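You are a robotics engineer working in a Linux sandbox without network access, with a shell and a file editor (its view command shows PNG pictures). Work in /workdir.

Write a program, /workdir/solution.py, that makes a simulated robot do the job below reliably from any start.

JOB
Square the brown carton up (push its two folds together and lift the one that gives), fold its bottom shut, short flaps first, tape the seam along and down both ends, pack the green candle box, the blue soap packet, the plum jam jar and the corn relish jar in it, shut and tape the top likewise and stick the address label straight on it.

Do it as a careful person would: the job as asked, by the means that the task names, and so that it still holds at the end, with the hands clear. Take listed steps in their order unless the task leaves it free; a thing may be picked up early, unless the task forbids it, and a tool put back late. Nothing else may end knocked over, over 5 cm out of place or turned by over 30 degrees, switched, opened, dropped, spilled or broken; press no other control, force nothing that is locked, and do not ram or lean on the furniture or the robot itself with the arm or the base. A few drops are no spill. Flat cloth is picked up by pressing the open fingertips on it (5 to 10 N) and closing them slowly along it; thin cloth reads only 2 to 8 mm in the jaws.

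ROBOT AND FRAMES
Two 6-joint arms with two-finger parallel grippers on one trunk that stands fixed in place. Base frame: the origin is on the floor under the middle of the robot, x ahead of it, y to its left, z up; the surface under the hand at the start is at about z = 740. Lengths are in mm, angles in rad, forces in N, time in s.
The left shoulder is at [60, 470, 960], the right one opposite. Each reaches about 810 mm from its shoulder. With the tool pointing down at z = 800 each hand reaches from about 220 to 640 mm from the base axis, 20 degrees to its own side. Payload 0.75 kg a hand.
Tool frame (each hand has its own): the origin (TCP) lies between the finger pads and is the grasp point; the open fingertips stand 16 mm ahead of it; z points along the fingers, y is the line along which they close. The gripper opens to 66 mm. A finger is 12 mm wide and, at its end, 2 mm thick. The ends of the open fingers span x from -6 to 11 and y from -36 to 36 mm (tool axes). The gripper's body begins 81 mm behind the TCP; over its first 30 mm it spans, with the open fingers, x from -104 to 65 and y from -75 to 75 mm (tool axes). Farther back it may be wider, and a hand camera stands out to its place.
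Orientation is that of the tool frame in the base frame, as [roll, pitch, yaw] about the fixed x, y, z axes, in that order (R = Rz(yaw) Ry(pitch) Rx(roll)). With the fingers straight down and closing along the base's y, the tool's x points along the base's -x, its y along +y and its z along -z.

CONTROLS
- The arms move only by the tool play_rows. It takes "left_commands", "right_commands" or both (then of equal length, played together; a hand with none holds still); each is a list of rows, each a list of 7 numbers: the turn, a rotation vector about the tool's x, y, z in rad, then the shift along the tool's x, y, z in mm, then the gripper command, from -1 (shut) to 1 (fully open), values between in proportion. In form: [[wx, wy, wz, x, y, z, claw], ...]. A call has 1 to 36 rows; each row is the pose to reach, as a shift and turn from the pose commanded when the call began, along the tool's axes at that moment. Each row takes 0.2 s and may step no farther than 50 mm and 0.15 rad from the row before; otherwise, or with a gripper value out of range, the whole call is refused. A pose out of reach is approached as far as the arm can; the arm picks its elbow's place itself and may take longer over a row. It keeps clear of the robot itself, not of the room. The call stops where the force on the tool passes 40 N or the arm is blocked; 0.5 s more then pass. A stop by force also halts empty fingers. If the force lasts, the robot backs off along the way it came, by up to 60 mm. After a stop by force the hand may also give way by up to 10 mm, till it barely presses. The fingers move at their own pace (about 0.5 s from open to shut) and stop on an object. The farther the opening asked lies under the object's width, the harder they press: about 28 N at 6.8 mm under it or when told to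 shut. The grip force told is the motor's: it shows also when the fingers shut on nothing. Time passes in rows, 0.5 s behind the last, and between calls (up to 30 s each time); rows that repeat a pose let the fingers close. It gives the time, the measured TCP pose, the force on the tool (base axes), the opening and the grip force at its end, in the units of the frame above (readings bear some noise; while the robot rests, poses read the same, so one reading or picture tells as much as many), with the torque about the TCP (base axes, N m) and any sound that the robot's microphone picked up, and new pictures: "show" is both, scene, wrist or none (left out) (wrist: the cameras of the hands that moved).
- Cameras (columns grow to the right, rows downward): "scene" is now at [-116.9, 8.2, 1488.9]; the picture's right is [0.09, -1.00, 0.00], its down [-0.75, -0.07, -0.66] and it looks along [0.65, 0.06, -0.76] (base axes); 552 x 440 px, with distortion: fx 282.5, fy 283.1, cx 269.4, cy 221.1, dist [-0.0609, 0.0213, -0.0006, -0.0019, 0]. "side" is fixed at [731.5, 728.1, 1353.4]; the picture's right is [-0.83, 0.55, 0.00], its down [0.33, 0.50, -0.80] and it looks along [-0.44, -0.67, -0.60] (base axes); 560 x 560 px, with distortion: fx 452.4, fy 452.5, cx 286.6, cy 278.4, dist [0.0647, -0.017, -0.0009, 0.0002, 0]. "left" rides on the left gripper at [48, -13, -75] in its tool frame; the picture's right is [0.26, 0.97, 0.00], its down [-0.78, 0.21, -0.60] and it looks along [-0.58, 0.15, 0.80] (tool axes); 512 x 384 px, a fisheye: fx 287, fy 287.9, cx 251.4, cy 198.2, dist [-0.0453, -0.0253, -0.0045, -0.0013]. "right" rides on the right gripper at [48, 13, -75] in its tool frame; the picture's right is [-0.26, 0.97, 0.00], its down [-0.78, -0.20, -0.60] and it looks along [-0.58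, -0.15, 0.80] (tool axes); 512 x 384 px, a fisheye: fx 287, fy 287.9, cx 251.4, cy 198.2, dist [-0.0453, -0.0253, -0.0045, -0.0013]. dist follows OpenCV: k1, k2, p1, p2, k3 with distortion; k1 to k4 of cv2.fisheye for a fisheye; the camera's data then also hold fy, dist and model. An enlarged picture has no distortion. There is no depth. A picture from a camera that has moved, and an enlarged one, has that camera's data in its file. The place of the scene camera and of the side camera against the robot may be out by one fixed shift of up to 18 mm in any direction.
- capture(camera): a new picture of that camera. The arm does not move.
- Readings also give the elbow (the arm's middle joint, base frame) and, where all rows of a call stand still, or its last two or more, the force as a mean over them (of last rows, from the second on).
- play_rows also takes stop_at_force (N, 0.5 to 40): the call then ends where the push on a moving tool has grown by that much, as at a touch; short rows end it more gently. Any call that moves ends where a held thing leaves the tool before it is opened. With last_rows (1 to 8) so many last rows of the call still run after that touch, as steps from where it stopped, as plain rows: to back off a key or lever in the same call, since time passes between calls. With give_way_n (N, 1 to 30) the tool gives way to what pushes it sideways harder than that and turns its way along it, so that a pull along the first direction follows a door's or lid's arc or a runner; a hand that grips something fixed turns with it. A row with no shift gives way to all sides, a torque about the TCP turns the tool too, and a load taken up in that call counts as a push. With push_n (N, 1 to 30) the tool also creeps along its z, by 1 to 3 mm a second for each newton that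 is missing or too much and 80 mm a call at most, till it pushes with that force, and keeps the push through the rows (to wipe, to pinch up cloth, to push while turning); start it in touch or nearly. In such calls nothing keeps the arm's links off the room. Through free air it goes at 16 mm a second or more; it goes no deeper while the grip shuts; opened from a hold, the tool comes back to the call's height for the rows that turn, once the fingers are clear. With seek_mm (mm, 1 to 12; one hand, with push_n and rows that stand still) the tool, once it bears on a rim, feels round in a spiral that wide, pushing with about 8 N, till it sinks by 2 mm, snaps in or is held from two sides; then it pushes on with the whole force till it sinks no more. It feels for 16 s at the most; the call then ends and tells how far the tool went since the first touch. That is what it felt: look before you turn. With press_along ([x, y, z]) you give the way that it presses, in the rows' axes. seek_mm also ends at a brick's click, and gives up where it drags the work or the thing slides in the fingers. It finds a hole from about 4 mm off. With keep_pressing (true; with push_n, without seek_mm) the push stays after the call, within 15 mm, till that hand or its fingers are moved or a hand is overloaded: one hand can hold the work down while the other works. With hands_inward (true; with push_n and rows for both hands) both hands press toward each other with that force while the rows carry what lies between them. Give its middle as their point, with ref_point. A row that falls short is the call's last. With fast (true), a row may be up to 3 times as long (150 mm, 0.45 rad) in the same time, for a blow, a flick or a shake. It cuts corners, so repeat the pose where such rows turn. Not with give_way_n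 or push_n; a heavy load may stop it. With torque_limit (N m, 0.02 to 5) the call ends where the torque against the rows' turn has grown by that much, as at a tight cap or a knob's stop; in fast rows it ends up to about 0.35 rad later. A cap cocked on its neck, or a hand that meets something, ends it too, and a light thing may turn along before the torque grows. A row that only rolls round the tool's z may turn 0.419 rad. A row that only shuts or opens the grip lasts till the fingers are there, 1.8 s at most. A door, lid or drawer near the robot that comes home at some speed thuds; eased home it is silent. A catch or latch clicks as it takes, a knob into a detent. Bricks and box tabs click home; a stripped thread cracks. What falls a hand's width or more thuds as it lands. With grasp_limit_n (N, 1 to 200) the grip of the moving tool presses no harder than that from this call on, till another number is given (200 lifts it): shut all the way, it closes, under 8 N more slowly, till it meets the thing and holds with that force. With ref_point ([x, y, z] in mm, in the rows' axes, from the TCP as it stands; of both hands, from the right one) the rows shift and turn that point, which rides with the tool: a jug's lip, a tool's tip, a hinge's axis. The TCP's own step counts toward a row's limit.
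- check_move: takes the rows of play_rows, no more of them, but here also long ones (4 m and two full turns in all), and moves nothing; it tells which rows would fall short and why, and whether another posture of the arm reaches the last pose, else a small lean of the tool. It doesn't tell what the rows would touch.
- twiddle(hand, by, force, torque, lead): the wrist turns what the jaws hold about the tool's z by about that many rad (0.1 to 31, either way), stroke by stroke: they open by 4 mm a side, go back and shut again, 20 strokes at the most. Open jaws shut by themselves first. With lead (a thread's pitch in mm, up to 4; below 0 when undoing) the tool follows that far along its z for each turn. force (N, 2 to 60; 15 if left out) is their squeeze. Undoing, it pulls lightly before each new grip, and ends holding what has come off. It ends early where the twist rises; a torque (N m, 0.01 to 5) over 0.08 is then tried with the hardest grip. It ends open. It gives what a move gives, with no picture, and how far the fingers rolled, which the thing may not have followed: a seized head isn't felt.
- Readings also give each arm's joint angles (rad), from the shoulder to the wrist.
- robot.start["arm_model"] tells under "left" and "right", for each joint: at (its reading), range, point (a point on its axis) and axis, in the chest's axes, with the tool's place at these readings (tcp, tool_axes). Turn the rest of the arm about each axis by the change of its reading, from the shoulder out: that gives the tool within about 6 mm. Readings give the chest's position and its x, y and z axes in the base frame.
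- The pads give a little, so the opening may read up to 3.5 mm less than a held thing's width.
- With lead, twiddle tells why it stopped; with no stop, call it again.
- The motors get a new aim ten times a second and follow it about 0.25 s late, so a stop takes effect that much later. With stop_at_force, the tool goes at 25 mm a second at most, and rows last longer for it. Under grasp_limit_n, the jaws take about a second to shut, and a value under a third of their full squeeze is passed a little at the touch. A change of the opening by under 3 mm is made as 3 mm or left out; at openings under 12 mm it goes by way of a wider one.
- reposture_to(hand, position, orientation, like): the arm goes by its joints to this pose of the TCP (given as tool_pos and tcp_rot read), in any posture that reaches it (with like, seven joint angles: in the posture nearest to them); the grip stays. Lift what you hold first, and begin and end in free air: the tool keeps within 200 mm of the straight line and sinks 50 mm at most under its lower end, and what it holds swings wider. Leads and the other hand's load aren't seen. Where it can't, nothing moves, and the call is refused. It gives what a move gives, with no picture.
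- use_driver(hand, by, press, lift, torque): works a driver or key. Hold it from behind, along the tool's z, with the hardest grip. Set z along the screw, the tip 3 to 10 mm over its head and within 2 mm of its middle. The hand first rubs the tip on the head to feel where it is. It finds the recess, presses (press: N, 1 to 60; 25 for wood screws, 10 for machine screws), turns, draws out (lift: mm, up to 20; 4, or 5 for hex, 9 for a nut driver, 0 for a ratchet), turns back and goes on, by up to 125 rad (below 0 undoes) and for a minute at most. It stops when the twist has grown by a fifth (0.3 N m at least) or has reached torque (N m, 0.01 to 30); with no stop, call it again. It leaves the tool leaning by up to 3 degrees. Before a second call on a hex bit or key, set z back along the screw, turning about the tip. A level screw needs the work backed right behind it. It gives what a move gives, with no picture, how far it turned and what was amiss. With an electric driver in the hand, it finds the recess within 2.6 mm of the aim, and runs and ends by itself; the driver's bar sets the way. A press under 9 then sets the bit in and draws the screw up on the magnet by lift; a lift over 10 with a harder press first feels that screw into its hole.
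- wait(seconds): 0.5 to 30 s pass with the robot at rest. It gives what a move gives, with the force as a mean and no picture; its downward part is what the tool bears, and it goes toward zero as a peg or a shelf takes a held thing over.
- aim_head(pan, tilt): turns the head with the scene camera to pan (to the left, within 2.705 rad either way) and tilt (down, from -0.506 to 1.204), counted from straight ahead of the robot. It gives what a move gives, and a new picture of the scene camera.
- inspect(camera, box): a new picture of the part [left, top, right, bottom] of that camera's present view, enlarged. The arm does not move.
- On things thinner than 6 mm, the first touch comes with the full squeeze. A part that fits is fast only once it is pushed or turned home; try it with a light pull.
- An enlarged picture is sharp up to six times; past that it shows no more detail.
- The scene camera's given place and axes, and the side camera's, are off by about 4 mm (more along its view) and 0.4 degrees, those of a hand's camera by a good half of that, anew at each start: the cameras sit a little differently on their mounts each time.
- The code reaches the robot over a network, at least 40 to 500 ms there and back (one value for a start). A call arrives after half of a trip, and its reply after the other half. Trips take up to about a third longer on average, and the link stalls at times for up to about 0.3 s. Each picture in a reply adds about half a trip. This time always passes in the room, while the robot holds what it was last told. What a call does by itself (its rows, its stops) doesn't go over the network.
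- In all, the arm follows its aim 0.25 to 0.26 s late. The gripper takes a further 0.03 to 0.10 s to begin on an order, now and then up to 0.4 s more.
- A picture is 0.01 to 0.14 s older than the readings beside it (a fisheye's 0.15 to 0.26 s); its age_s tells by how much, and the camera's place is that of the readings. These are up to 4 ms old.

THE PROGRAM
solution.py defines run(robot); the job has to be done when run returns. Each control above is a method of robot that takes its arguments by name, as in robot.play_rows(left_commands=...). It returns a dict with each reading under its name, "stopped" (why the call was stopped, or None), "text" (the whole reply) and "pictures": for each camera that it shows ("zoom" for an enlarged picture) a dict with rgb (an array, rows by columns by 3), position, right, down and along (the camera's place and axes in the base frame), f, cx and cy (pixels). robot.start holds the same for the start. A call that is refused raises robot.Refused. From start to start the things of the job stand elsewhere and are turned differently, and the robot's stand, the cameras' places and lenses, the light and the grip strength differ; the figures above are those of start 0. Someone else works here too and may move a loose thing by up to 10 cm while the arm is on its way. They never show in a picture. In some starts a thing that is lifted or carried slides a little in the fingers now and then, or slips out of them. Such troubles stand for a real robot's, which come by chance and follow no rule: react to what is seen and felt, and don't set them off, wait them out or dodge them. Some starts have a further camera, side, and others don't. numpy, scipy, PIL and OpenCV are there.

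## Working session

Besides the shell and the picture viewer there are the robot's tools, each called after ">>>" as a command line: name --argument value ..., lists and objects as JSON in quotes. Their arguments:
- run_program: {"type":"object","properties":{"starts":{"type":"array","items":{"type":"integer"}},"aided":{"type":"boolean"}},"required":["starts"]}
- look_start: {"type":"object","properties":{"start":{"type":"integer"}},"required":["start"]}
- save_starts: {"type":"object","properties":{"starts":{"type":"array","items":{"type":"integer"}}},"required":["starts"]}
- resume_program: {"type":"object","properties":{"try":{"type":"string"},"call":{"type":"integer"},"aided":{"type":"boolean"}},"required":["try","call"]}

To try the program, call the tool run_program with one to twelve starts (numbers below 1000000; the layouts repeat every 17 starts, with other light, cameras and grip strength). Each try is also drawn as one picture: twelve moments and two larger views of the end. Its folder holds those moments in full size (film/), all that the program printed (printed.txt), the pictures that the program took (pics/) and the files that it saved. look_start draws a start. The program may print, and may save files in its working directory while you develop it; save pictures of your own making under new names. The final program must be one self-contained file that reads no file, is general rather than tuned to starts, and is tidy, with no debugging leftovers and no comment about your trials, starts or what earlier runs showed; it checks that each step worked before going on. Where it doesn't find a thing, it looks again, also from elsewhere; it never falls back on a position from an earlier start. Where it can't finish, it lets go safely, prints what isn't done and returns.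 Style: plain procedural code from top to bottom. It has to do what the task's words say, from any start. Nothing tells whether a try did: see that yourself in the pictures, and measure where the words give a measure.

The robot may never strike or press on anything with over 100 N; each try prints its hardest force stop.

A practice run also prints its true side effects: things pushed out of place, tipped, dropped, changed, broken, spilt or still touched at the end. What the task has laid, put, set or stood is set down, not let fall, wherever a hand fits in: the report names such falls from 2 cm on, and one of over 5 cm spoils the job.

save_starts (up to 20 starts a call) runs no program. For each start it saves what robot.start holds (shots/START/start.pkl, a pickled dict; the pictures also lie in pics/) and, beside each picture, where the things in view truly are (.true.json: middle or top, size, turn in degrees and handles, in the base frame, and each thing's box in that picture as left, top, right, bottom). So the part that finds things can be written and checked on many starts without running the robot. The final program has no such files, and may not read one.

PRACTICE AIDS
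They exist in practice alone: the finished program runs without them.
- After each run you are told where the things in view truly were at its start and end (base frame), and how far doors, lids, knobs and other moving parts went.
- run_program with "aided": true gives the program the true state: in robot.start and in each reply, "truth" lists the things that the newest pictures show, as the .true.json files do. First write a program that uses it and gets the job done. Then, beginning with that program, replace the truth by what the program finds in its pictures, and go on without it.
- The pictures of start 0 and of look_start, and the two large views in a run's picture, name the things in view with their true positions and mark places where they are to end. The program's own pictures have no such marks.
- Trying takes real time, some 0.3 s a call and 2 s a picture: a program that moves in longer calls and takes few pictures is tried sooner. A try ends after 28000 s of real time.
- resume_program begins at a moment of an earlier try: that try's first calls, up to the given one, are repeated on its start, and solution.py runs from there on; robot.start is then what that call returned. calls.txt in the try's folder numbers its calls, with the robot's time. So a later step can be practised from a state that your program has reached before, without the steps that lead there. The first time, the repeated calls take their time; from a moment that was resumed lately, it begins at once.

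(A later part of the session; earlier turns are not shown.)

```bash
cd /workdir && cat work2.py work3.py work4.py
```

```text
# ------------------------------------------------------------------- taping
# Gun axes: x runs from the handle to the nose, y toward the roll, z up while it lies.

ROLLER = np.array([141, -50.5, 0])
GRIP = np.array([-55, -17, -4.0])
HELD = (turn(Y, 14) @ np.diag([1.0, -1, -1])).T  # the gun's axes in those of the tool
RAISINGS = [(swing, draw, cant) for cant in (0, 8) for swing in (35, 15) for draw in (0.7, 0.3)]
GUN_BALLS = np.array([(141, -50, -14, 14), (141, -50, 14, 14), (110, -35, 0, 30), (32, 8, 0, 58),
                      (-35, -15, -5, 26), (-90, -17, 0, 16), (-140, -17, 0, 16)], float)
GUN_HULL = np.array([centre + radius * heading(yaw) + z * Z for yaw in range(0, 360, 15)
                     for centre, radius, zs in ((ROLLER, 12, (-28, 26)), ([32, 8, 0], 54, (-24, 24))) for z in zs]
                    + [(-35, -35, -29), (-35, 10, -29)])


def gun_axes(yaw, dip, roll):
    return turn(Z, yaw) @ turn(Y, dip) @ turn(X, roll)


def gun_key(roller, G):
    """The key that brings the held gun's roller to a point and its axes to G."""
    offset, held = WORLD['hold']
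    R = G @ held.T
    return roller - R @ offset, R, 0


def taping_key(a, b, c, dip):
    return gun_key(at(a, b, c), gun_axes(yaw_of(-WORLD['box']['u']), dip, 90))


def raising_keys(swing, draw, cant):
    """The gun is too heavy to lift lying flat, so it is turned upright with its nose on the table."""
    centre, yaw = WORLD['things']['red tape gun']
    lying = gun_axes(yaw, 0, 0)
    keys = []
    for dip, roll, share in ((0, 0, 0), (10, 0, 0), (25, 10, 0), (40, 30, 0.15), (55, 50, 0.4), (70, 70, 0.7),
                             (80, 90, 1)):
        G = gun_axes(yaw - share * swing, dip, max(roll, cant * (1 + dip / 20) * (dip < 30)))
        nose = centre + lying @ (ROLLER + draw * (1 - cosd(dip)) * (GRIP - ROLLER))
        nose[2] = TABLE - ((GUN_HULL - ROLLER) @ G.T)[:, 2].min()
        keys.append(gun_key(nose, G))
    return keys + [shifted(keys[-1], 60 * Z), gun_key(nose + 180 * Z, gun_axes(yaw - 45, 82, 90))]


def take_gun():
    WORLD['hold'] = HELD @ (ROLLER - GRIP), HELD

    def options():
        taping = [taping_key(0, 150, 60, 85), taping_key(-160, 0, 0, 92), taping_key(150, 0, -60, 20)]
        return [[shifted(up[0], 60 * Z, 54), shifted(up[0], 0, 54), *up, *taping]
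                for up in (raising_keys(*way) for way in RAISINGS)]

    keys = approach({'left': options}, lambda: look_from_hand('red tape gun'), ('carton', 'arm', 'red tape gun'))['left']
    move('left', keys[1], step=15)
    jaws('left', 0)
    if not 15 < gap('left') < 28:
        raise Trouble('the handle is not between the fingers')
    ARM['left']['load'] = np.c_[(GUN_BALLS[:, :3] - GRIP) @ HELD.T, GUN_BALLS[:, 3]]
    del WORLD['blocks']['red tape gun']
    move('left', *keys[3:9], step=15, bend=4.5)
    move('left', *keys[9:11], step=25, bend=4.5)
    note('gun up')


def look_at_held_gun():
    """See how the gun hangs in the hand: it slips a little as it is turned."""
    (position, R), (offset, held) = pose('left'), WORLD['hold']
    parts = [*LOOKS['red tape gun'][0][:2], slab((32, -50, -24), (125, -40, 24))]

    def model(x):
        return [position + (x[:3] + (part - GRIP) @ (spin(x[3:]) @ HELD).T) @ R.T for part in parts]

    picture = zoom(position + R @ (offset - held @ ROLLER), 210)
    last = np.r_[offset - held @ (ROLLER - GRIP), np.degrees(rotvec(held @ HELD.T))]
    x, _, match = fit(picture, evidence(picture, LOOKS['red tape gun'][2](picture)), model, last / 2,
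                      [5, 4, 6, 3, 8, 3], (40, 30, 20, 12, 8, 5, 4, 4))
    held = spin(x[3:]) @ HELD
    saw_held(x, match, held)
    if match < 0.2 or gap('left') < 12:
        raise Trouble('the tape gun is not in the hand')
    WORLD['hold'] = x[:3] + held @ (ROLLER - GRIP), held


def roll(*places, step=8):
    keys = [taping_key(*place) for place in places]
    check('left', keys)
    LINK['heard'] = ''
    move('left', *keys, step=step, bend=4.5)
    log('   roller', where(pose('left')[0] + pose('left')[1] @ WORLD['hold'][0]), 'lag', [round(lag('left', d)) for d in (*box_axes(), Z)], gap('left'), LINK['heard'])


def aim_gun(*place):
    """Bring the roller to a place in free air, and put right how the gun is seen to hang there."""
    for _ in range(3):
        move('left', taping_key(*place), step=15, bend=4.5)
        settle('left')
        before = WORLD['hold']
        look_at_held_gun()
        if np.linalg.norm(WORLD['hold'][0] - before[0]) < 4 and angle_between(WORLD['hold'][1], before[1]) < 3:
            return


def press_roller(place, direction, force, reach):
    """Step the roller along a direction in carton axes until it bears; return how far it went."""
    toward = np.c_[(*box_axes(), Z)] @ direction
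    least = lag('left', toward)
    for way in range(4, reach, 4):
        roll((*place[:3] + way * direction, place[3]))
        least = min(least, lag('left', toward))
        if lag('left', toward) - least > force * give('left', toward) or (DRY and way > reach / 2):
            return way
    raise Trouble('the roller felt nothing')


def tape_seam():
    roll((40, 170, 50, 85), (-120, 120, 50, 90), (-165, 20, 25, 92), step=25)
    aim_gun(-165, 0, -20, 92)
    roll((-160, 0, -58, 92), (-146, 0, -56, 92))
    near = -146 + press_roller((-146, 0, -55, 92), X, 6, 50)
    see_roller(at(-120, 0, -20))
    roll((near, 0, -30, 92), step=5)
    roll((near, 0, -4, 92), step=5)
    roll((near - 8, 0, 12, 90), (-118, 0, 24, 86), step=5)
    aim_gun(-116, 0, 26, 84)
    top = 26 - press_roller((-116, 0, 26, 84), -Z, 9, 50)
    roll((-80, 0, top, 82))
    u, n = box_axes()
    ease('right')
    move('right', shifted(aim('right'), 35 * Z), shifted(aim('right'), 60 * Z - 150 * n), step=20)
    roll((0, 0, top, 80))
    roll((118, 0, top, 78))
    look_at_carton()
    keys = approach({'right': lambda: [[tips_at(at(-165, 0, 20), R, OPEN), tips_at(at(-140, 0, -22), R, OPEN),
                                        tips_at(at(-122, 0, -22), R, OPEN)]
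                                       for R in (slanting(0, lean, flip) for lean in (50, 40, 30) for flip in (-1, 1))]},
                    look_at_carton)['right']
    move('right', *keys[1:], step=10)
    roll((118, 0, 30, 70), (158, 0, 25, 45), step=12)
    aim_gun(155, 0, -6, 25)
    far = 146 - press_roller((146, 0, -6, 25), -X, 7, 50)
    roll((far, 0, -30, 25), step=5)
    roll((far, 0, -60, 25), step=5); see_roller()
    for dip in (40, 50, 58, 66):
        roll((far + 6, 0, -60, dip), step=5)
        if 'snap' in LINK['heard']:
            break
    roll((170, 0, -55, 60), (165, 30, 50, 70), step=15); see_roller(at(120, 0, -20))
    withdraw('right', 60)


def put_gun_back():
    way = RAISINGS[choose('left', [[aim('left'), *raising_keys(*way)[::-1]] for way in RAISINGS],
                          ('carton', 'arm', 'leaflet'), held=True)[0]]
    move('left', *raising_keys(*way)[:-3:-1], step=25, bend=4.5)
    settle('left')
    look_at_held_gun()
    move('left', *raising_keys(*way)[-3::-1], step=12, bend=4.5)
    ARM['left']['load'] = None
    jaws('left', 54)
    nudge('left', 80 * Z)
    set_thing('red tape gun', [*WORLD['things']['red tape gun'][0][:2], WORLD['things']['red tape gun'][1]])
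    park('left')
    look_at_goods()


# --------------------------------------------------- turning over and packing

FLOOR = 2 * CARD + TABLE - RIM['upright']
# Where each good goes: a, b, height over the floor, its tilt as it is let go, the hand's pitch.
PLACES = {'green candle box': (38, -56, 0, 20, 0), 'blue soap packet': (38, -55, 40, 16, 0),
          'plum jam jar': (68, 16, 0, 0, 12), 'corn relish jar': (0, 16, 0, 0, -15)}


def flipping_keys(hand, aside, yaw, way, lead, swing, flip):
    """Two fingertips on one long wall roll the carton over; shut tips (way=0) are its pivot.

    The tips hold on card only where they meet it nearly square.
    """
    start, first = WORLD['box']['middle'], yaw_of(WORLD['box']['u'])
    keys = []
    for share, angle, height in ((0, 0, 110), (0, 0, 145), (1, 0, 165), (1, 12, 175), (1, 28, 188), (1, 50, 190),
                                 (1, 70, 186), (1, 90, 178), (1, 110, 170), (1, 130, 163), (1, 150, 150),
                                 (1, 168, 128), (1, 183, 104), (1, 183, 72)):
        out = heading(first + share * (yaw - first) + 90 * SIDE[hand])
        point = start + share * (WORLD['station'] + aside * Y - start) + (SHORT / 2 + 3) * out + height * Z
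        roll = way * (angle + lead)
        along, slant = turn(out, roll) @ np.cross(out, Z), 12 * cosd(roll) + swing * sind(roll)
        keys.append(tips_at(point, axes(-turn(along, slant) @ out, flip * along), OPEN * abs(way)))
    return [shifted(keys[0], SIDE[hand] * out * box_axes()[1]) for out in (35, 8)] + keys


def turn_over():
    def options(hand, roller, *place):
        ways = [(way, lead, swing) for lead in (15, 32) for swing in (6, -6) for way in (1, -1)]
        return [flipping_keys(hand, *place, *way, flip) for way in (ways if hand == roller else [(0, 0, 0)])
                for flip in (1, -1)]

    plan = max([(roller, aside, yaw) for roller in HANDS for aside in (0, 50) for yaw in (34, 24, 12)],
               key=lambda plan: min(rate(h, options(h, *plan))[0] for h in HANDS))
    log('   option', plan)
    keys = approach({h: lambda h=h: options(h, *plan) for h in HANDS}, look_at_carton)
    n = box_axes()[1]
    inward = {h: -SIDE[h] * n for h in HANDS}
    play({h: k[1:2] for h, k in keys.items()}, step=15)
    before = {h: lag(h, inward[h]) for h in HANDS}
    for _ in range(8):
        play({h: [shifted(aim(h), 4 * inward[h])] for h in HANDS})
        if sum(lag(h, inward[h]) - before[h] for h in HANDS) > 7 or DRY:
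            break
    else:
        raise Trouble('the carton is not between the hands')
    fix = {h: n * ((pose(h)[0] - k[2][0]) @ n) for h, k in keys.items()}
    for h in HANDS:
        ARM[h]['force'] = 8 * inward[h]
    play({h: [shifted(k[2], fix[h])] * 2 for h, k in keys.items()})
    log(fix); note('clamped')
    for a, b in ((3, 4), (4, 10), (10, 16)):
        across = unit((keys['left'][b - 1][0] - keys['right'][b - 1][0]) * [1, 1, 0])
        for h in HANDS:
            inward[h] = -SIDE[h] * across
            ARM[h]['force'] = 8 * inward[h]
        play({h: [shifted(key, fix[h]) for key in k[a:b]] for h, k in keys.items()}, step=8, bend=5)
        note(f'key {b}'); peek()
    ease(*HANDS)
    play({h: [shifted(aim(h), -12 * inward[h]), shifted(aim(h), -45 * inward[h] + 30 * Z)] for h in HANDS}, step=8)
    set_box(state='upright', flaps_up=FLAP, folds=[0, 0, 0, 0], wall=180 - WORLD['box']['wall'],
            middle=WORLD['station'] + plan[1] * Y, u=heading(plan[2]))
    look_at_carton()


def spreading_keys(side, swing, flip):
    """The shut fingers lay a long flap outward from inside; it springs half way back."""
    R = slanting(swing - 90 * side, 30, flip)
    keys = [tips_at(on_long_flap(side, 0, 62, fold) - side * box_axes()[1] * 9 * cosd(fold), R, 0)
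            for fold in (22, 10, 0, -15, -30, -45, -60, -75, -82)]
    return [shifted(keys[0], 70 * Z), *keys, shifted(keys[-1], 110 * Z)]


def spread_flaps():
    keys = approach({h: lambda h=h: [spreading_keys(SIDE[h], swing, flip) for swing in (0, 25, -25) for flip in (1, -1)]
                     for h in HANDS}, look_at_carton, ('carton',))
    play({h: k[1:-1] for h, k in keys.items()}, step=9)
    note('spread'); peek()
    play({h: k[-1:] for h, k in keys.items()}, step=14)
    set_box(spread=50, folds=[-40, 0, -40, 0])
    look_at_carton()
    park('right')


def grip_on(name, yaw, pitch):
    """The key that has a good between the open jaws, with the camera's side toward yaw."""
    centre, height = WORLD['things'][name][0], GOODS[name][2]
    return tips_at(centre + (height / 2 - 11 - height / 5) * Z, leaning(heading(yaw), pitch), OPEN)


def grips_on(name, pitch):
    yaws = range(0, 360, 30) if 'jar' in name else WORLD['things'][name][1] + np.array([0, 180])
    return [grip_on(name, yaw, pitch) for yaw in yaws]


def take(name, options):
    """Grip a good by the best of the lists of keys, whose second key is the grip."""
    keys = approach({'left': options}, lambda: look_from_hand(name), ('arm', name))['left']
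    move('left', keys[1], step=15)
    jaws('left', 0)
    if abs(gap('left') - GOODS[name][1]) > 7:
        jaws('left', OPEN)
        move('left', keys[0])
        raise Trouble(f'the {name} is not between the fingers')
    position, R, _ = keys[1]
    centre, half, turned = WORLD['blocks'].pop(name)
    ARM['left']['load'] = np.array([[*R.T @ (centre + s * (half[0] - half[1]) * turned[:, 0] - position),
                                     np.hypot(half[1], half[2])] for s in (1, -1)])
    return keys


def let_go(opening):
    ARM['left']['load'] = None
    jaws('left', opening)


def room_at(name, point, low_keys):
    """How far a good at this point is from the carton's station and from the left hand at these keys."""
    _, half, turned = WORLD['blocks'][name]
    balls = hand_balls(0)
    station = block(WORLD['station'] + 10 * Y, [LONG + 80, SHORT + 80, 400], turn(Z, STATION_YAW))
    return min(distance_to_block(point, station) - half[0],
               *[(distance_to_block(p + balls[:, :3] @ R.T, (point, half, turned)) - balls[:, 3]).min()
                 for p, R, _ in low_keys])


def free_place(name, low_keys):
    """The nearest place out of the way to which a good can be slid in a straight line."""
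    start, radius = WORLD['things'][name][0], np.hypot(*GOODS[name][:2]) / 2 - 8 * ('jar' in name)
    front = min(WORLD['things'][good][0][0] for good in GOODS) - 5

    def cost(place):
        line = np.linspace(start, place, 10)
        room = np.min([distance_to_block(line, other) - radius for key, other in WORLD['blocks'].items()
                       if key != name], 0)
        reach = np.linalg.norm((place - shoulder('left'))[:2])
        return (np.linalg.norm(place - start) + 15 * max(0, 30 - room_at(name, place, low_keys))
                + 8 * max(0, 40 - room[-1])
                + 100 * max(0, min(10, room[0]) - room.min(), front - place[0], 170 - reach, reach - 540))

    return min([start + distance * heading(yaw) for distance in range(30, 240, 20) for yaw in range(-15, 196, 15)],
               key=cost)


def clear_goods():
    """Slide those goods aside that stand where the carton is made up."""
    low_keys = [*fold_path('left', [2], fold_ways()['left'])[1:3],
                *[flipping_keys('left', 15, yaw, 0, 0, 0, 1)[-1] for yaw in (24, 34)]]
    for name in sorted(GOODS, key=lambda name: -WORLD['things'][name][0][1]):
        if room_at(name, WORLD['things'][name][0], low_keys) > 8:
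            continue
        LINK['dry width'] = GOODS[name][1]
        place = free_place(name, low_keys)

        def options():
            way = place - WORLD['things'][name][0]
            return [[shifted(k, 70 * Z), k, shifted(k, 7 * Z, 0), shifted(k, way + 7 * Z, 0), shifted(k, way, 0)]
                    for pitch in (0, 12, -12) for k in grips_on(name, pitch)]

        log('   option: slide', name, WORLD['things'][name][0][:2], place[:2], [round(room_at(name, p, low_keys)) for p in (WORLD['things'][name][0], place)])
        move('left', *take(name, options)[2:], step=12)
        let_go(OPEN)
        LINK['dry width'] = 0
        set_thing(name, [*place[:2], WORLD['things'][name][1]])
        nudge('left', 80 * Z)


def packing_keys(name, offset):
    """Boxes go in tilted, so that the hand keeps off the back flap."""
    a, b, c, tilt, pitch = PLACES[name]
    u = WORLD['box']['u']
    keys = []
    for inward, up, least in ((1, 185, 20), (1, 110, 10), (0.5, 50, 0), (0.3, 6, 0), (0, 0, 0)):
        R = turn(u, -max(tilt, least)) @ leaning(u, pitch)
        rise = GOODS[name][2] / 2 * cosd(tilt) + GOODS[name][1] / 2 * sind(tilt) + 4
        keys.append((at(a, b + inward * 1.6 * tilt, FLOOR + c + rise + up) + R @ offset, R, 0))
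    return keys


def pack(name):
    LINK['dry width'] = GOODS[name][1]
    keys = take(name, lambda: [[shifted(k, 70 * Z), k, shifted(k, 110 * Z, 0)]
                               for k in grips_on(name, PLACES[name][4])])
    note('gripped')
    offset = keys[1][1].T @ (keys[1][0] - WORLD['things'][name][0])
    move('left', keys[2], step=20)
    keys = approach({'left': lambda: [packing_keys(name, offset)]}, look_at_carton)['left']
    move('left', *keys[1:3], step=16)
    settle('left')
    move('left', *keys[3:], step=7)
    note('placed'); peek()
    let_go(min(OPEN, GOODS[name][1] + 14))
    LINK['dry width'] = 0
    withdraw('left', 35, step=10)
    move('left', *[shifted(k, 0, aim('left')[2]) for k in keys[1::-1]], step=20)
    see_goods()


def pack_all():
    for name in PLACES:
        pack(name)


# ------------------------------------------------------ the top and the label

LABEL_PLACE = -43.0  # across the carton


def far_flap_keys(azimuth, lean, flip):
    """The shut left fingers fold the far flap and hold it on their own side of the seam."""
    R = slanting(azimuth, lean, flip)
    keys = [tips_at(on_short_flap(1, b, r, fold), R, 0)
            for fold, b, r in ((0, 0, 66), (25, 0, 62), (45, 5, 58), (70, 18, 56), (90, 28, 55), (102, 28, 55))]
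    return [shifted(keys[0], 25 * box_axes()[0] + 8 * Z), *keys, shifted(keys[-1], 110 * Z + 10 * box_axes()[1])]


def shut_top():
    """The goods lie under the far flap, so that one is held until the back flap covers it."""
    keys = approach({'left': lambda: [far_flap_keys(azimuth, lean, flip) for azimuth in (215, 235)
                                      for lean in (35, 28) for flip in (1, -1)],
                     'right': lambda: [creasing_keys(-1, 0, 170, roll, flip)
                                       for roll in (0, 10, -10, -20) for flip in (1, -1)]}, look_at_carton)
    half = len(keys['right']) // 2 + 1
    play({h: k[1:7] for h, k in keys.items()}, step=6)
    set_box(folds=[-40, 95, -40, 92])
    note('short flaps'); peek()
    move('right', *keys['right'][7:half], step=6)
    move('right', *keys['right'][half:], step=10)
    back = approach({'right': lambda: back_flap_options(-45)}, look_at_carton, ('carton',))['right']
    move('right', *back[1:-5], step=7)
    set_box(folds=[-40, 90, 88, 92])
    note('back flap'); peek()
    move('left', keys['left'][-1], step=15)
    front = approach({'left': lambda: front_flap_options(-45)}, look_at_carton)['left']
    move('left', *front[1:], step=7)
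    hold_seam(back[-5:])


def label_key(centre, yaw, slant, flip, tilt, opening):
    """The key that has the flat label by the right corner of its free end."""
    right, ahead = heading(yaw), heading(yaw + 90)
    R = axes((ahead * sind(slant) - right * cosd(slant)) * cosd(tilt) - Z * sind(tilt), flip * Z)
    return tips_at(centre - 43 * ahead + 16 * right, R, opening)


def labelling_keys(slant, flip):
    centre, yaw = WORLD['things']['address label']
    pinch, ahead = label_key(centre, yaw, slant, flip, 10, 30), heading(yaw + 90)
    there = label_key(at(0, LABEL_PLACE, 0), yaw_of(WORLD['box']['u']) - 90, slant, flip, 4, 0)
    return [shifted(pinch, -45 * pinch[1][:, 2] - 15 * ahead), pinch, shifted(pinch, 10 * Z - 10 * ahead, 0),
            shifted(pinch, 40 * Z - 20 * ahead, 0), shifted(pinch, 130 * Z - 20 * ahead, 0),
            shifted(there, 110 * Z), shifted(there, 75 * Z), shifted(there, 10 * Z)]


def pressing_options(places, opening):
    return [[shifted(key, up * Z) for key in (tips_at(at(*place), R, opening) for place in places) for up in (25, 0, 25)]
            for R in (slanting(-90, lean, flip) for lean in (15, 25, 35) for flip in (1, -1))]


def stick_label():
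    park('left')
    keys = approach({'right': lambda: [labelling_keys(slant, flip) for slant in (25, 10, 40) for flip in (1, -1)]},
                    lambda: look_at('address label'), ('carton', 'arm', 'feeder'))['right']
    move('right', keys[1], step=10)
    settle('right'); see_label('at')
    jaws('right', 0); note('shut')
    move('right', *keys[2:5], step=10)
    move('right', *keys[5:7], step=16)
    settle('right'); see_label('over')
    u = WORLD['box']['u']
    for up in (55, 40, 25, 10):
        move('right', shifted(keys[7], (up - 10) * Z + up**2 / 170 * u), step=6); see_label(f'up {up}')
    press = approach({'left': lambda: pressing_options([(a, LABEL_PLACE + b, 0) for a, b in ((28, 10), (-28, 10), (-28, -20), (28, -20))], 27)}, look_at_carton, ('carton',))['left']
    move('left', press[1], step=8)
    bear('left', 7); see_label('held')
    move('right', shifted(aim('right'), 8 * Z, 16), shifted(aim('right'), 8 * Z, 16))
    withdraw('right', 60, step=8); see_label('gone')
    park('right')
    for i in range(2, len(press) - 1, 3):
        ease('left')
        move('left', *press[i:i + 3], step=10)
        bear('left', 8)
    ease('left')
    move('left', shifted(aim('left'), 80 * Z))
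    park('left'); peek(); see_label('end')
```

```bash
cd /workdir && cat dev.py mk.py dry.py dry_more.py; cat tmp/lg.sh
```

```text
# ================= development harness (never in the final program) =================
import pickle, base64, traceback
np.set_printoptions(precision=1, suppress=True, linewidth=200)
DRY = globals().get('DRY', False)
def log(*a):
    if DRY:
        if 'option' in str(a[0]): print(*a)
    else:
        with open('log.txt', 'a') as f: print(f"[{LINK.get('calls',0)} {LINK['reply']['time']}]", *a, file=f)
def save_state():
    if DRY: return
    with open('state.pkl', 'ab') as f: pickle.dump((LINK['calls'], pickle.dumps((ARM, WORLD, ERRORS))), f)
class Counting:
    def __init__(s, robot): s._r = robot
    def __getattr__(s, n):
        f = getattr(s._r, n)
        if n in ('start', 'Refused'): return f
        def call(**kw):
            r = f(**kw); LINK['calls'] += 1
            if r.get('pictures'): LINK['last_truth'] = r.get('truth', [])
            x = [l[:170] for l in r['text'].split('\n') if l.startswith(('stopped', 'heard')) or 'leant' in l or 'out of reach' in l]
            if x: log('!!', x)
            if n == 'play_rows' and not DRY:
                with open('forces.pkl', 'ab') as g: pickle.dump((LINK['calls'], {h: (ARM[h]['command'], r[h + '_joint angles'], r[h + '_tool_pos'], r[h + '_tcp_rot'], r[h + '_contact_force'], r[h + '_wrist_torque']) for h in HANDS}), g)
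            if r.get('pictures') and not DRY:
                with open('truth.pkl', 'ab') as g: pickle.dump((LINK['calls'], LINK.get('stage'), r.get('truth', []), {h: (joints(h), gap(h), reading(h)) for h in HANDS}, {**WORLD.get('box', {}), 'errors': dict(ERRORS), 'hold': WORLD.get('hold'), 'things': dict(WORLD.get('things', {}))}), g)
            return r
        return call
def note(tag):
    if DRY: return
    log(tag, *[f"{h[0]}: e={pose(h)[0]-aim(h)[0]} F={np.array(LINK['reply'][h+'_contact_force']).round()} gap={gap(h):.0f}" for h in HANDS])
_choose = choose
def choose(hand, options, skip=('carton', 'arm'), held=False):
    i, q = _choose(hand, options, skip, held); keys = options[i]; Q = trace(hand, keys, q)
    c = clearances(hand, Q, max(k[2] for k in keys), skip); c = {n: round(v.min()) for n, v in c.items() if v.min() < (5 if DRY else 15) and (n != 'table' or (LINK['stage'] == 'turn_over' and v.min() < -3)) and (n!='stand' or v.min()<-12)}
    m = min(map(joint_margin, Q)); b = np.abs(Q[:, 4]).min()
    e = Q[:,2].min()-CRANK
    if DRY and not globals().get('VERBOSE'):
        w = {**{n.split()[-2 if ' ' in n else 0]: v for n, v in c.items() if v < 0}, **({'m': round(m, 2)} if m < 0.08 else {}), **({'q4': round(b, 2)} if b < 0.12 else {}), **({'el': round(e, 2)} if e < 0.25 else {})}
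        LINK.setdefault('warn', {})[LINK['stage'] + ':' + hand[0] + (str(len(WORLD['blocks'])) + '+' * (ARM[hand]['load'] is not None) if 'pack' in LINK['stage'] else '')] = ','.join(f'{k}={v}' for k, v in w.items())
    else: log(f"   {LINK.get('stage')} {hand} option {i}/{len(options)} margin {m:.2f} q4 {b:.2f} elbow {e:.2f}", c)
    return i, q
def true_carton():
    T = {t['name']: t for t in LINK.get('last_truth', [])}
    if 'brown carton' not in T: return None
    t = T['brown carton']; state = WORLD['box']['state']
    s = ' '.join(''.join(w[0] for w in n.split()[2:]) + f"={v['now']:.0f}" for n, v in sorted(T.items()) if n.startswith('brown carton') and 'flap' in n and abs(v['now']) > 1.5 and (state != 'upright' or 'top' in n or abs(v['now'] - 90) > 3))
    ws = [abs(k - T['brown carton ' + w + ' wall']['now']) for w, k in (('left', 0), ('right', 0), ('back', 180)) if 'brown carton ' + w + ' wall' in T]
    wall = ws[0] if ws else WORLD['box']['wall']; u = -heading(t['yaw']); c = np.array(t['centre'])
    if state == 'upright': u, wall = -u, 180 - wall
    m = c - 85 * cosd(wall) * u if t['tilt'] < 45 else c - 86.7 * (u * cosd(wall) + np.cross(Z, u) * sind(wall))
    return m, u, wall, (f"tilt={t['tilt']} z={t['foot_top_z'][0]:.0f} " if t['tilt'] not in (0, 90) or round(t['foot_top_z'][0]) not in (740, 741, 742, 825, 826) else '') + s
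def saw_carton(x, match):
    t = true_carton()
    log(f"look {x[:2].round()} yaw {x[3]:.0f} wall {x[4]:.0f} m {match:.2f}", *(['err', np.r_[x[:2] - t[0][:2], wrap(x[3] - yaw_of(t[1])), x[4] - t[2]].round(), t[3]] if t else []))
def saw_thing(name, x, match):
    t = {t['name']: t for t in LINK.get('last_truth', [])}.get(name)
    log(f"   saw {name.split()[-2:][0]} {x.round()} m {match:.2f}", *(['err', np.r_[x[:2] - t['centre'][:2], 0 if 'jar' in name else wrap(x[2] - t['yaw'], 180)].round()] if t else []))
def saw_held(x, match, held):
    t = {t['name']: t for t in LINK.get('last_truth', [])}.get('red tape gun'); p, R = pose('left'); P = lambda v: p + R @ (x[:3] + held @ (v - GRIP)); M = np.array([*box_axes(), Z])
    if t: ec, eh = M @ (P(np.zeros(3)) - t['centre']), M @ (P(np.array([-93.3, -17.2, 0])) - t['handles'][0])
    log(f'   held {x.round()} m {match:.2f} roller', where(P(ROLLER)).round(), *(['err c', ec.round(), 'h', eh.round()] if t else []))
def side_zoom(P, half):
    pic = WORLD.get('side')
    if pic is None: return zoom(P, half)
    c = project(pic, P); w = half * pic['f'] / np.linalg.norm(P - pic['position'])
    try: LINK['robot'].inspect(camera='side', box=[int(max(0, c[0] - w)), int(max(0, c[1] - w)), int(min(559, c[0] + w)), int(min(559, c[1] + w))])
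    except LINK['robot'].Refused: LINK['calls'] += 0
def peek(side=False):
    if DRY: return
    (side_zoom if side else zoom)(WORLD['blocks']['carton'][0], 290); t = true_carton()
    if t: log(f'   true {t[0][:2].round()} yaw {yaw_of(t[1]):.0f} wall {t[2]:.0f}', t[3])
def run(robot):
    LINK['calls'] = globals().get('CALLS', 0); connect(Counting(robot))
    if not DRY and 'side' in robot.start.get('pictures', {}): WORLD['side'] = {k: v for k, v in develop(robot.start['pictures']['side']).items() if k in ('position', 'f', 'middle', 'axes')}
    if 'SAVED' in globals():
        a, w, e = pickle.loads(base64.b64decode(SAVED)); ARM.update(a); WORLD.update(w); ERRORS.update(e)
    for stage in STAGES:
        LINK['stage'] = stage
        if not DRY: log('=====', stage); save_state()
        try: eval(stage if '(' in stage else stage + '()')
        except Trouble as e:
            print('TROUBLE in', stage, e, [f.name+':'+str(f.lineno) for f in traceback.extract_tb(e.__traceback__)[2:]]); log('TROUBLE', e); return finish()
    if not DRY: log('===== end'); save_state(); print('done', LINK['reply']['time']); finish()
def finish():
    if not DRY and 'carton' in WORLD['blocks']: log('END'); peek(); peek(True)
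def check(hand, keys):
    Q = trace(hand, [aim(hand), *keys], ARM[hand]['q'])
    if Q is None: return
    c = clearances(hand, Q, 22, ('carton',)); c = {n: round(v.min()) for n, v in c.items() if v.min() < 10 and (n != 'stand' or v.min() < -12)}
    m = min(map(joint_margin, Q)); b = np.abs(Q[:, 4]).min()
    if min([0,*[v + 12 * (n in ('stand', 'arm')) - 10 * (n == 'leaflet') for n, v in c.items()]]) < -6 or m < 0.1 or b < 0.15 or Q[:,2].min()-CRANK < 0.35: log(f"   {LINK.get('stage')} option: check {where(keys[-1][0]+keys[-1][1]@WORLD['hold'][0]).round()} margin {m:.2f} q4 {b:.2f} elbow {Q[:,2].min()-CRANK:.2f}", c)
def see_roller(P=None):
    if not DRY: (zoom if P is not None and where(P)[0] < 0 else side_zoom)(pose('left')[0] + pose('left')[1] @ WORLD['hold'][0] if P is None else P, 130)
DRY_WIDTH = {'take_gun': 22}
def see_goods():
    if DRY: return
    for t in LINK['robot'].capture(camera='left').get('truth', []):
        if t['name'] in GOODS and t['name'] not in WORLD['blocks']: log('   in', t['name'], where(np.array(t['centre'])).round(), round(wrap(t['yaw'] - yaw_of(WORLD['box']['u']), 180)), t['tilt'])
def see_label(tag):
    if DRY: return
    note(tag); (side_zoom if tag in ('end', 'up 40', 'up 10') else zoom)(pose('right')[0] if tag != 'end' else at(0, 0, 0), 130); t = {t['name']: t for t in LINK['last_truth']}.get('address label')
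    if t: log('   label', where(np.array(t['centre'])).round(), round(t['yaw'] - yaw_of(WORLD['box']['u'])), t['tilt'], t['foot_top_z'])
"""mk.py FIRST LAST [TRY_FOLDER] : solution.py for the stages FIRST..LAST (resumed at FIRST from that try)"""
import sys,pickle,base64,glob,re,os
ALL=[l.strip() for l in open('stages.txt') if l.strip()]
def source(extra=''):
    return ''.join(open(f).read() for f in ['core.py','model.py','sight.py','look1.py']+sorted(glob.glob('work?.py'))+['dev.py'])+(open('exp.py').read() if os.path.exists('exp.py') else '')+extra
if __name__=='__main__':
    a,b=sys.argv[1:3]; i=ALL.index(a); stages=ALL[i:ALL.index(b)+1] if b in ALL else b.split(';')
    extra=f'\nSTAGES={stages!r}\n'
    if len(sys.argv)>3:
        d=glob.glob(f'runs/{int(sys.argv[3]):03d}_start'+(sys.argv[4] if len(sys.argv)>4 else '*'))[0]; marks=[l for l in open(d+'/log.txt') if '=====' in l]
        line=[l for l in marks if l.split('===== ')[1].strip()==a] or [marks[-1]]
        call=int(line[0][1:].split()[0]); f=open(d+'/state.pkl','rb')
        while True:
            s=pickle.load(f)
            if s[0]==call: break
        extra+=f'CALLS={call}\nSAVED={base64.b64encode(s[1])!r}\n'; print('resume',os.path.basename(d),'call',call,line[0].strip())
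    open('solution.py','w').write(source(extra))
"""Kinematics-only stand-in: dry.py [-v] START... (all stages)"""
import sys,pickle,json,glob,time,numpy as np
from scipy.spatial.transform import Rotation as Rot
import core as K, mk
class Fake:
    class Refused(Exception): pass
    def __init__(s,n):
        s.start=pickle.load(open(f'shots/{n}/start.pkl','rb')); T={}
        for f in glob.glob(f'shots/{n}/pics/*.true.json'):
            for t in json.load(open(f))['things']: T[t['name']]=t
        if 'red tape gun' not in T:
            c,y={4:((480,370),-82),9:((640,330),-82),13:((610,450),-82),14:((560,390),-60),16:((570,470),-82)}[n]
            T['red tape gun']={'name':'red tape gun','centre':[*c,769],'size':[307,125,58],'yaw':y}
        s.start['truth']=list(T.values()); s.r=dict(s.start); s.calls=0; s.pics=0
        s.cmd={h:(np.array(s.r[h+'_tool_pos']),Rot.from_euler('xyz',s.r[h+'_tcp_rot']).as_matrix()) for h in K.HANDS}
        s.q={h:np.delete(np.array(s.r[h+'_joint angles']),2) for h in K.HANDS}; s.qc={h:s.q[h].copy() for h in K.HANDS}
    def out(s,dt=0.1):
        s.calls+=1; s.r=dict(s.r); s.r['time']=round(s.r['time']+dt,1); s.r['stopped']=None; s.r['text']=''; return s.r
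    def play_rows(s,**kw):
        r=s.out(0)
        for h in K.HANDS:
            rows=kw.get(h+'_commands')
            if not rows: continue
            assert len(rows)<=36
            p0,R0=s.cmd[h]
            for row in rows:
                p=p0+R0@row[3:6]; R=R0@Rot.from_rotvec(row[:3]).as_matrix(); q=K.inverse(h,p,R,s.qc[h])
                if q is None: print('DRY: out of reach',s.M['LINK']['stage'],h,p); continue
                if np.abs(q-s.qc[h]).max()>0.7: print('DRY: jump',s.M['LINK']['stage'],h,p,(q-s.qc[h]).round(2).tolist())
                s.qc[h]=q; w,sag=K.softness(q); s.q[h]=np.clip(s.q[h],q+sag-w,q+sag+w)
            s.cmd[h]=(p,R); pm,Rm=K.forward(h,s.q[h])
            r[h+'_tool_pos']=pm.tolist(); r[h+'_tcp_rot']=Rot.from_matrix(Rm).as_euler('xyz').tolist()
            r[h+'_joint angles']=np.insert(s.q[h],2,0).tolist(); r[h+'_finger_gap']=max(33*(1+rows[-1][6]),s.width()); n=len(rows)
        r['time']=round(r['time']+0.2*n+0.6,1)
        return r
    def width(s): return s.M.get('DRY_WIDTH',{}).get(s.M['LINK'].get('stage','').split('(')[0],2.5) if not s.M['LINK'].get('dry width') else s.M['LINK']['dry width']
    def wait(s,seconds): return s.out(seconds)
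    def capture(s,camera): return s.out()
    def inspect(s,camera,box): return s.out()
    def aim_head(s,pan,tilt): return s.out()
LEAF=[[f+96,e-210,0] for f,e in zip([640,670,660,670,545,572,560,590,730,730,680,620,610,740,700,570,690],[220,230,170,130,170,230,90,160,130,110,50,170,240,160,120,150,230])]
def one(n):
    import io,contextlib
    buf=io.StringIO()
    with contextlib.redirect_stdout(buf):
        t=time.time(); R=Fake(n); M={'DRY':True,'VERBOSE':'-v' in sys.argv,'TRUE_LEAFLET':'-l' in sys.argv}; exec(compile(mk.source(f'\nSTAGES={mk.ALL!r}\n'),'sol','exec'),M); R.M=M
        def feel(ds,reach,**kw): M['play']({h:[M['shifted'](M['aim'](h),(18 if h=='right' else 10)*d)] for h,d in ds.items()})
        def survey():
            W=M['WORLD']; W.update(blocks={},things={}); M['park'](*K.HANDS); T={t['name']:t for t in R.start['truth']}; t=T['brown carton']; u=-K.heading(t['yaw'])
            M['set_box'](state='lying',middle=np.array(t['centre'])-85*u,u=u,wall=2.2,folds=[0]*4)
            for k in (*M['GOODS'],'red tape gun','address label'): M['set_thing'](k,[*T[k]['centre'][:2],T[k]['yaw']])
            M['set_thing']('leaflet',LEAF[n]); M['choose_station']()
        for k in ('calibrate','look_at_carton','look_at','look_at_goods','look_from_hand','look_at_held_gun'): M[k]=lambda *a,**k:None
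        M['survey']=survey; exec(open('dry_more.py').read(),M)
        M['feel']=feel; M['squeeze']=lambda:12; M['press_folds']=lambda f:None; M['span']=lambda c=iter(range(0,-1000,-10)):next(c); M['bear']=lambda *a:None; M['run'](R)
    return f"--- {n}: {R.calls} calls {R.r['time']} s, cpu {time.time()-t:.0f} "+' '.join(f'{k}({v})' for k,v in M['LINK'].get('warn',{}).items() if v)+"\n"+buf.getvalue()
if __name__=='__main__':
    from multiprocessing import Pool
    starts=[int(a) for a in sys.argv[1:] if a[0]!='-'] or range(17)
    with Pool(2) as P:
        for s in P.imap(one,starts): print(s,end='')
#!/bin/bash
# lg.sh RUN START [FROM_STAGE] [WIDTH]
f=$(ls -d /workdir/runs/$(printf %03d $1)_start$2*|head -1)/log.txt
sed -n "/===== ${3:-survey}/,\$p" $f | grep -v option | sed 's/np.float64//g; s/array//g; s/  */ /g; s/\[ /[/g; s/ [a-z][a-z]f=-\?0\b//g; s/z=\[740.0, 74[34].0\]//' | cut -c1-${4:-170}
```

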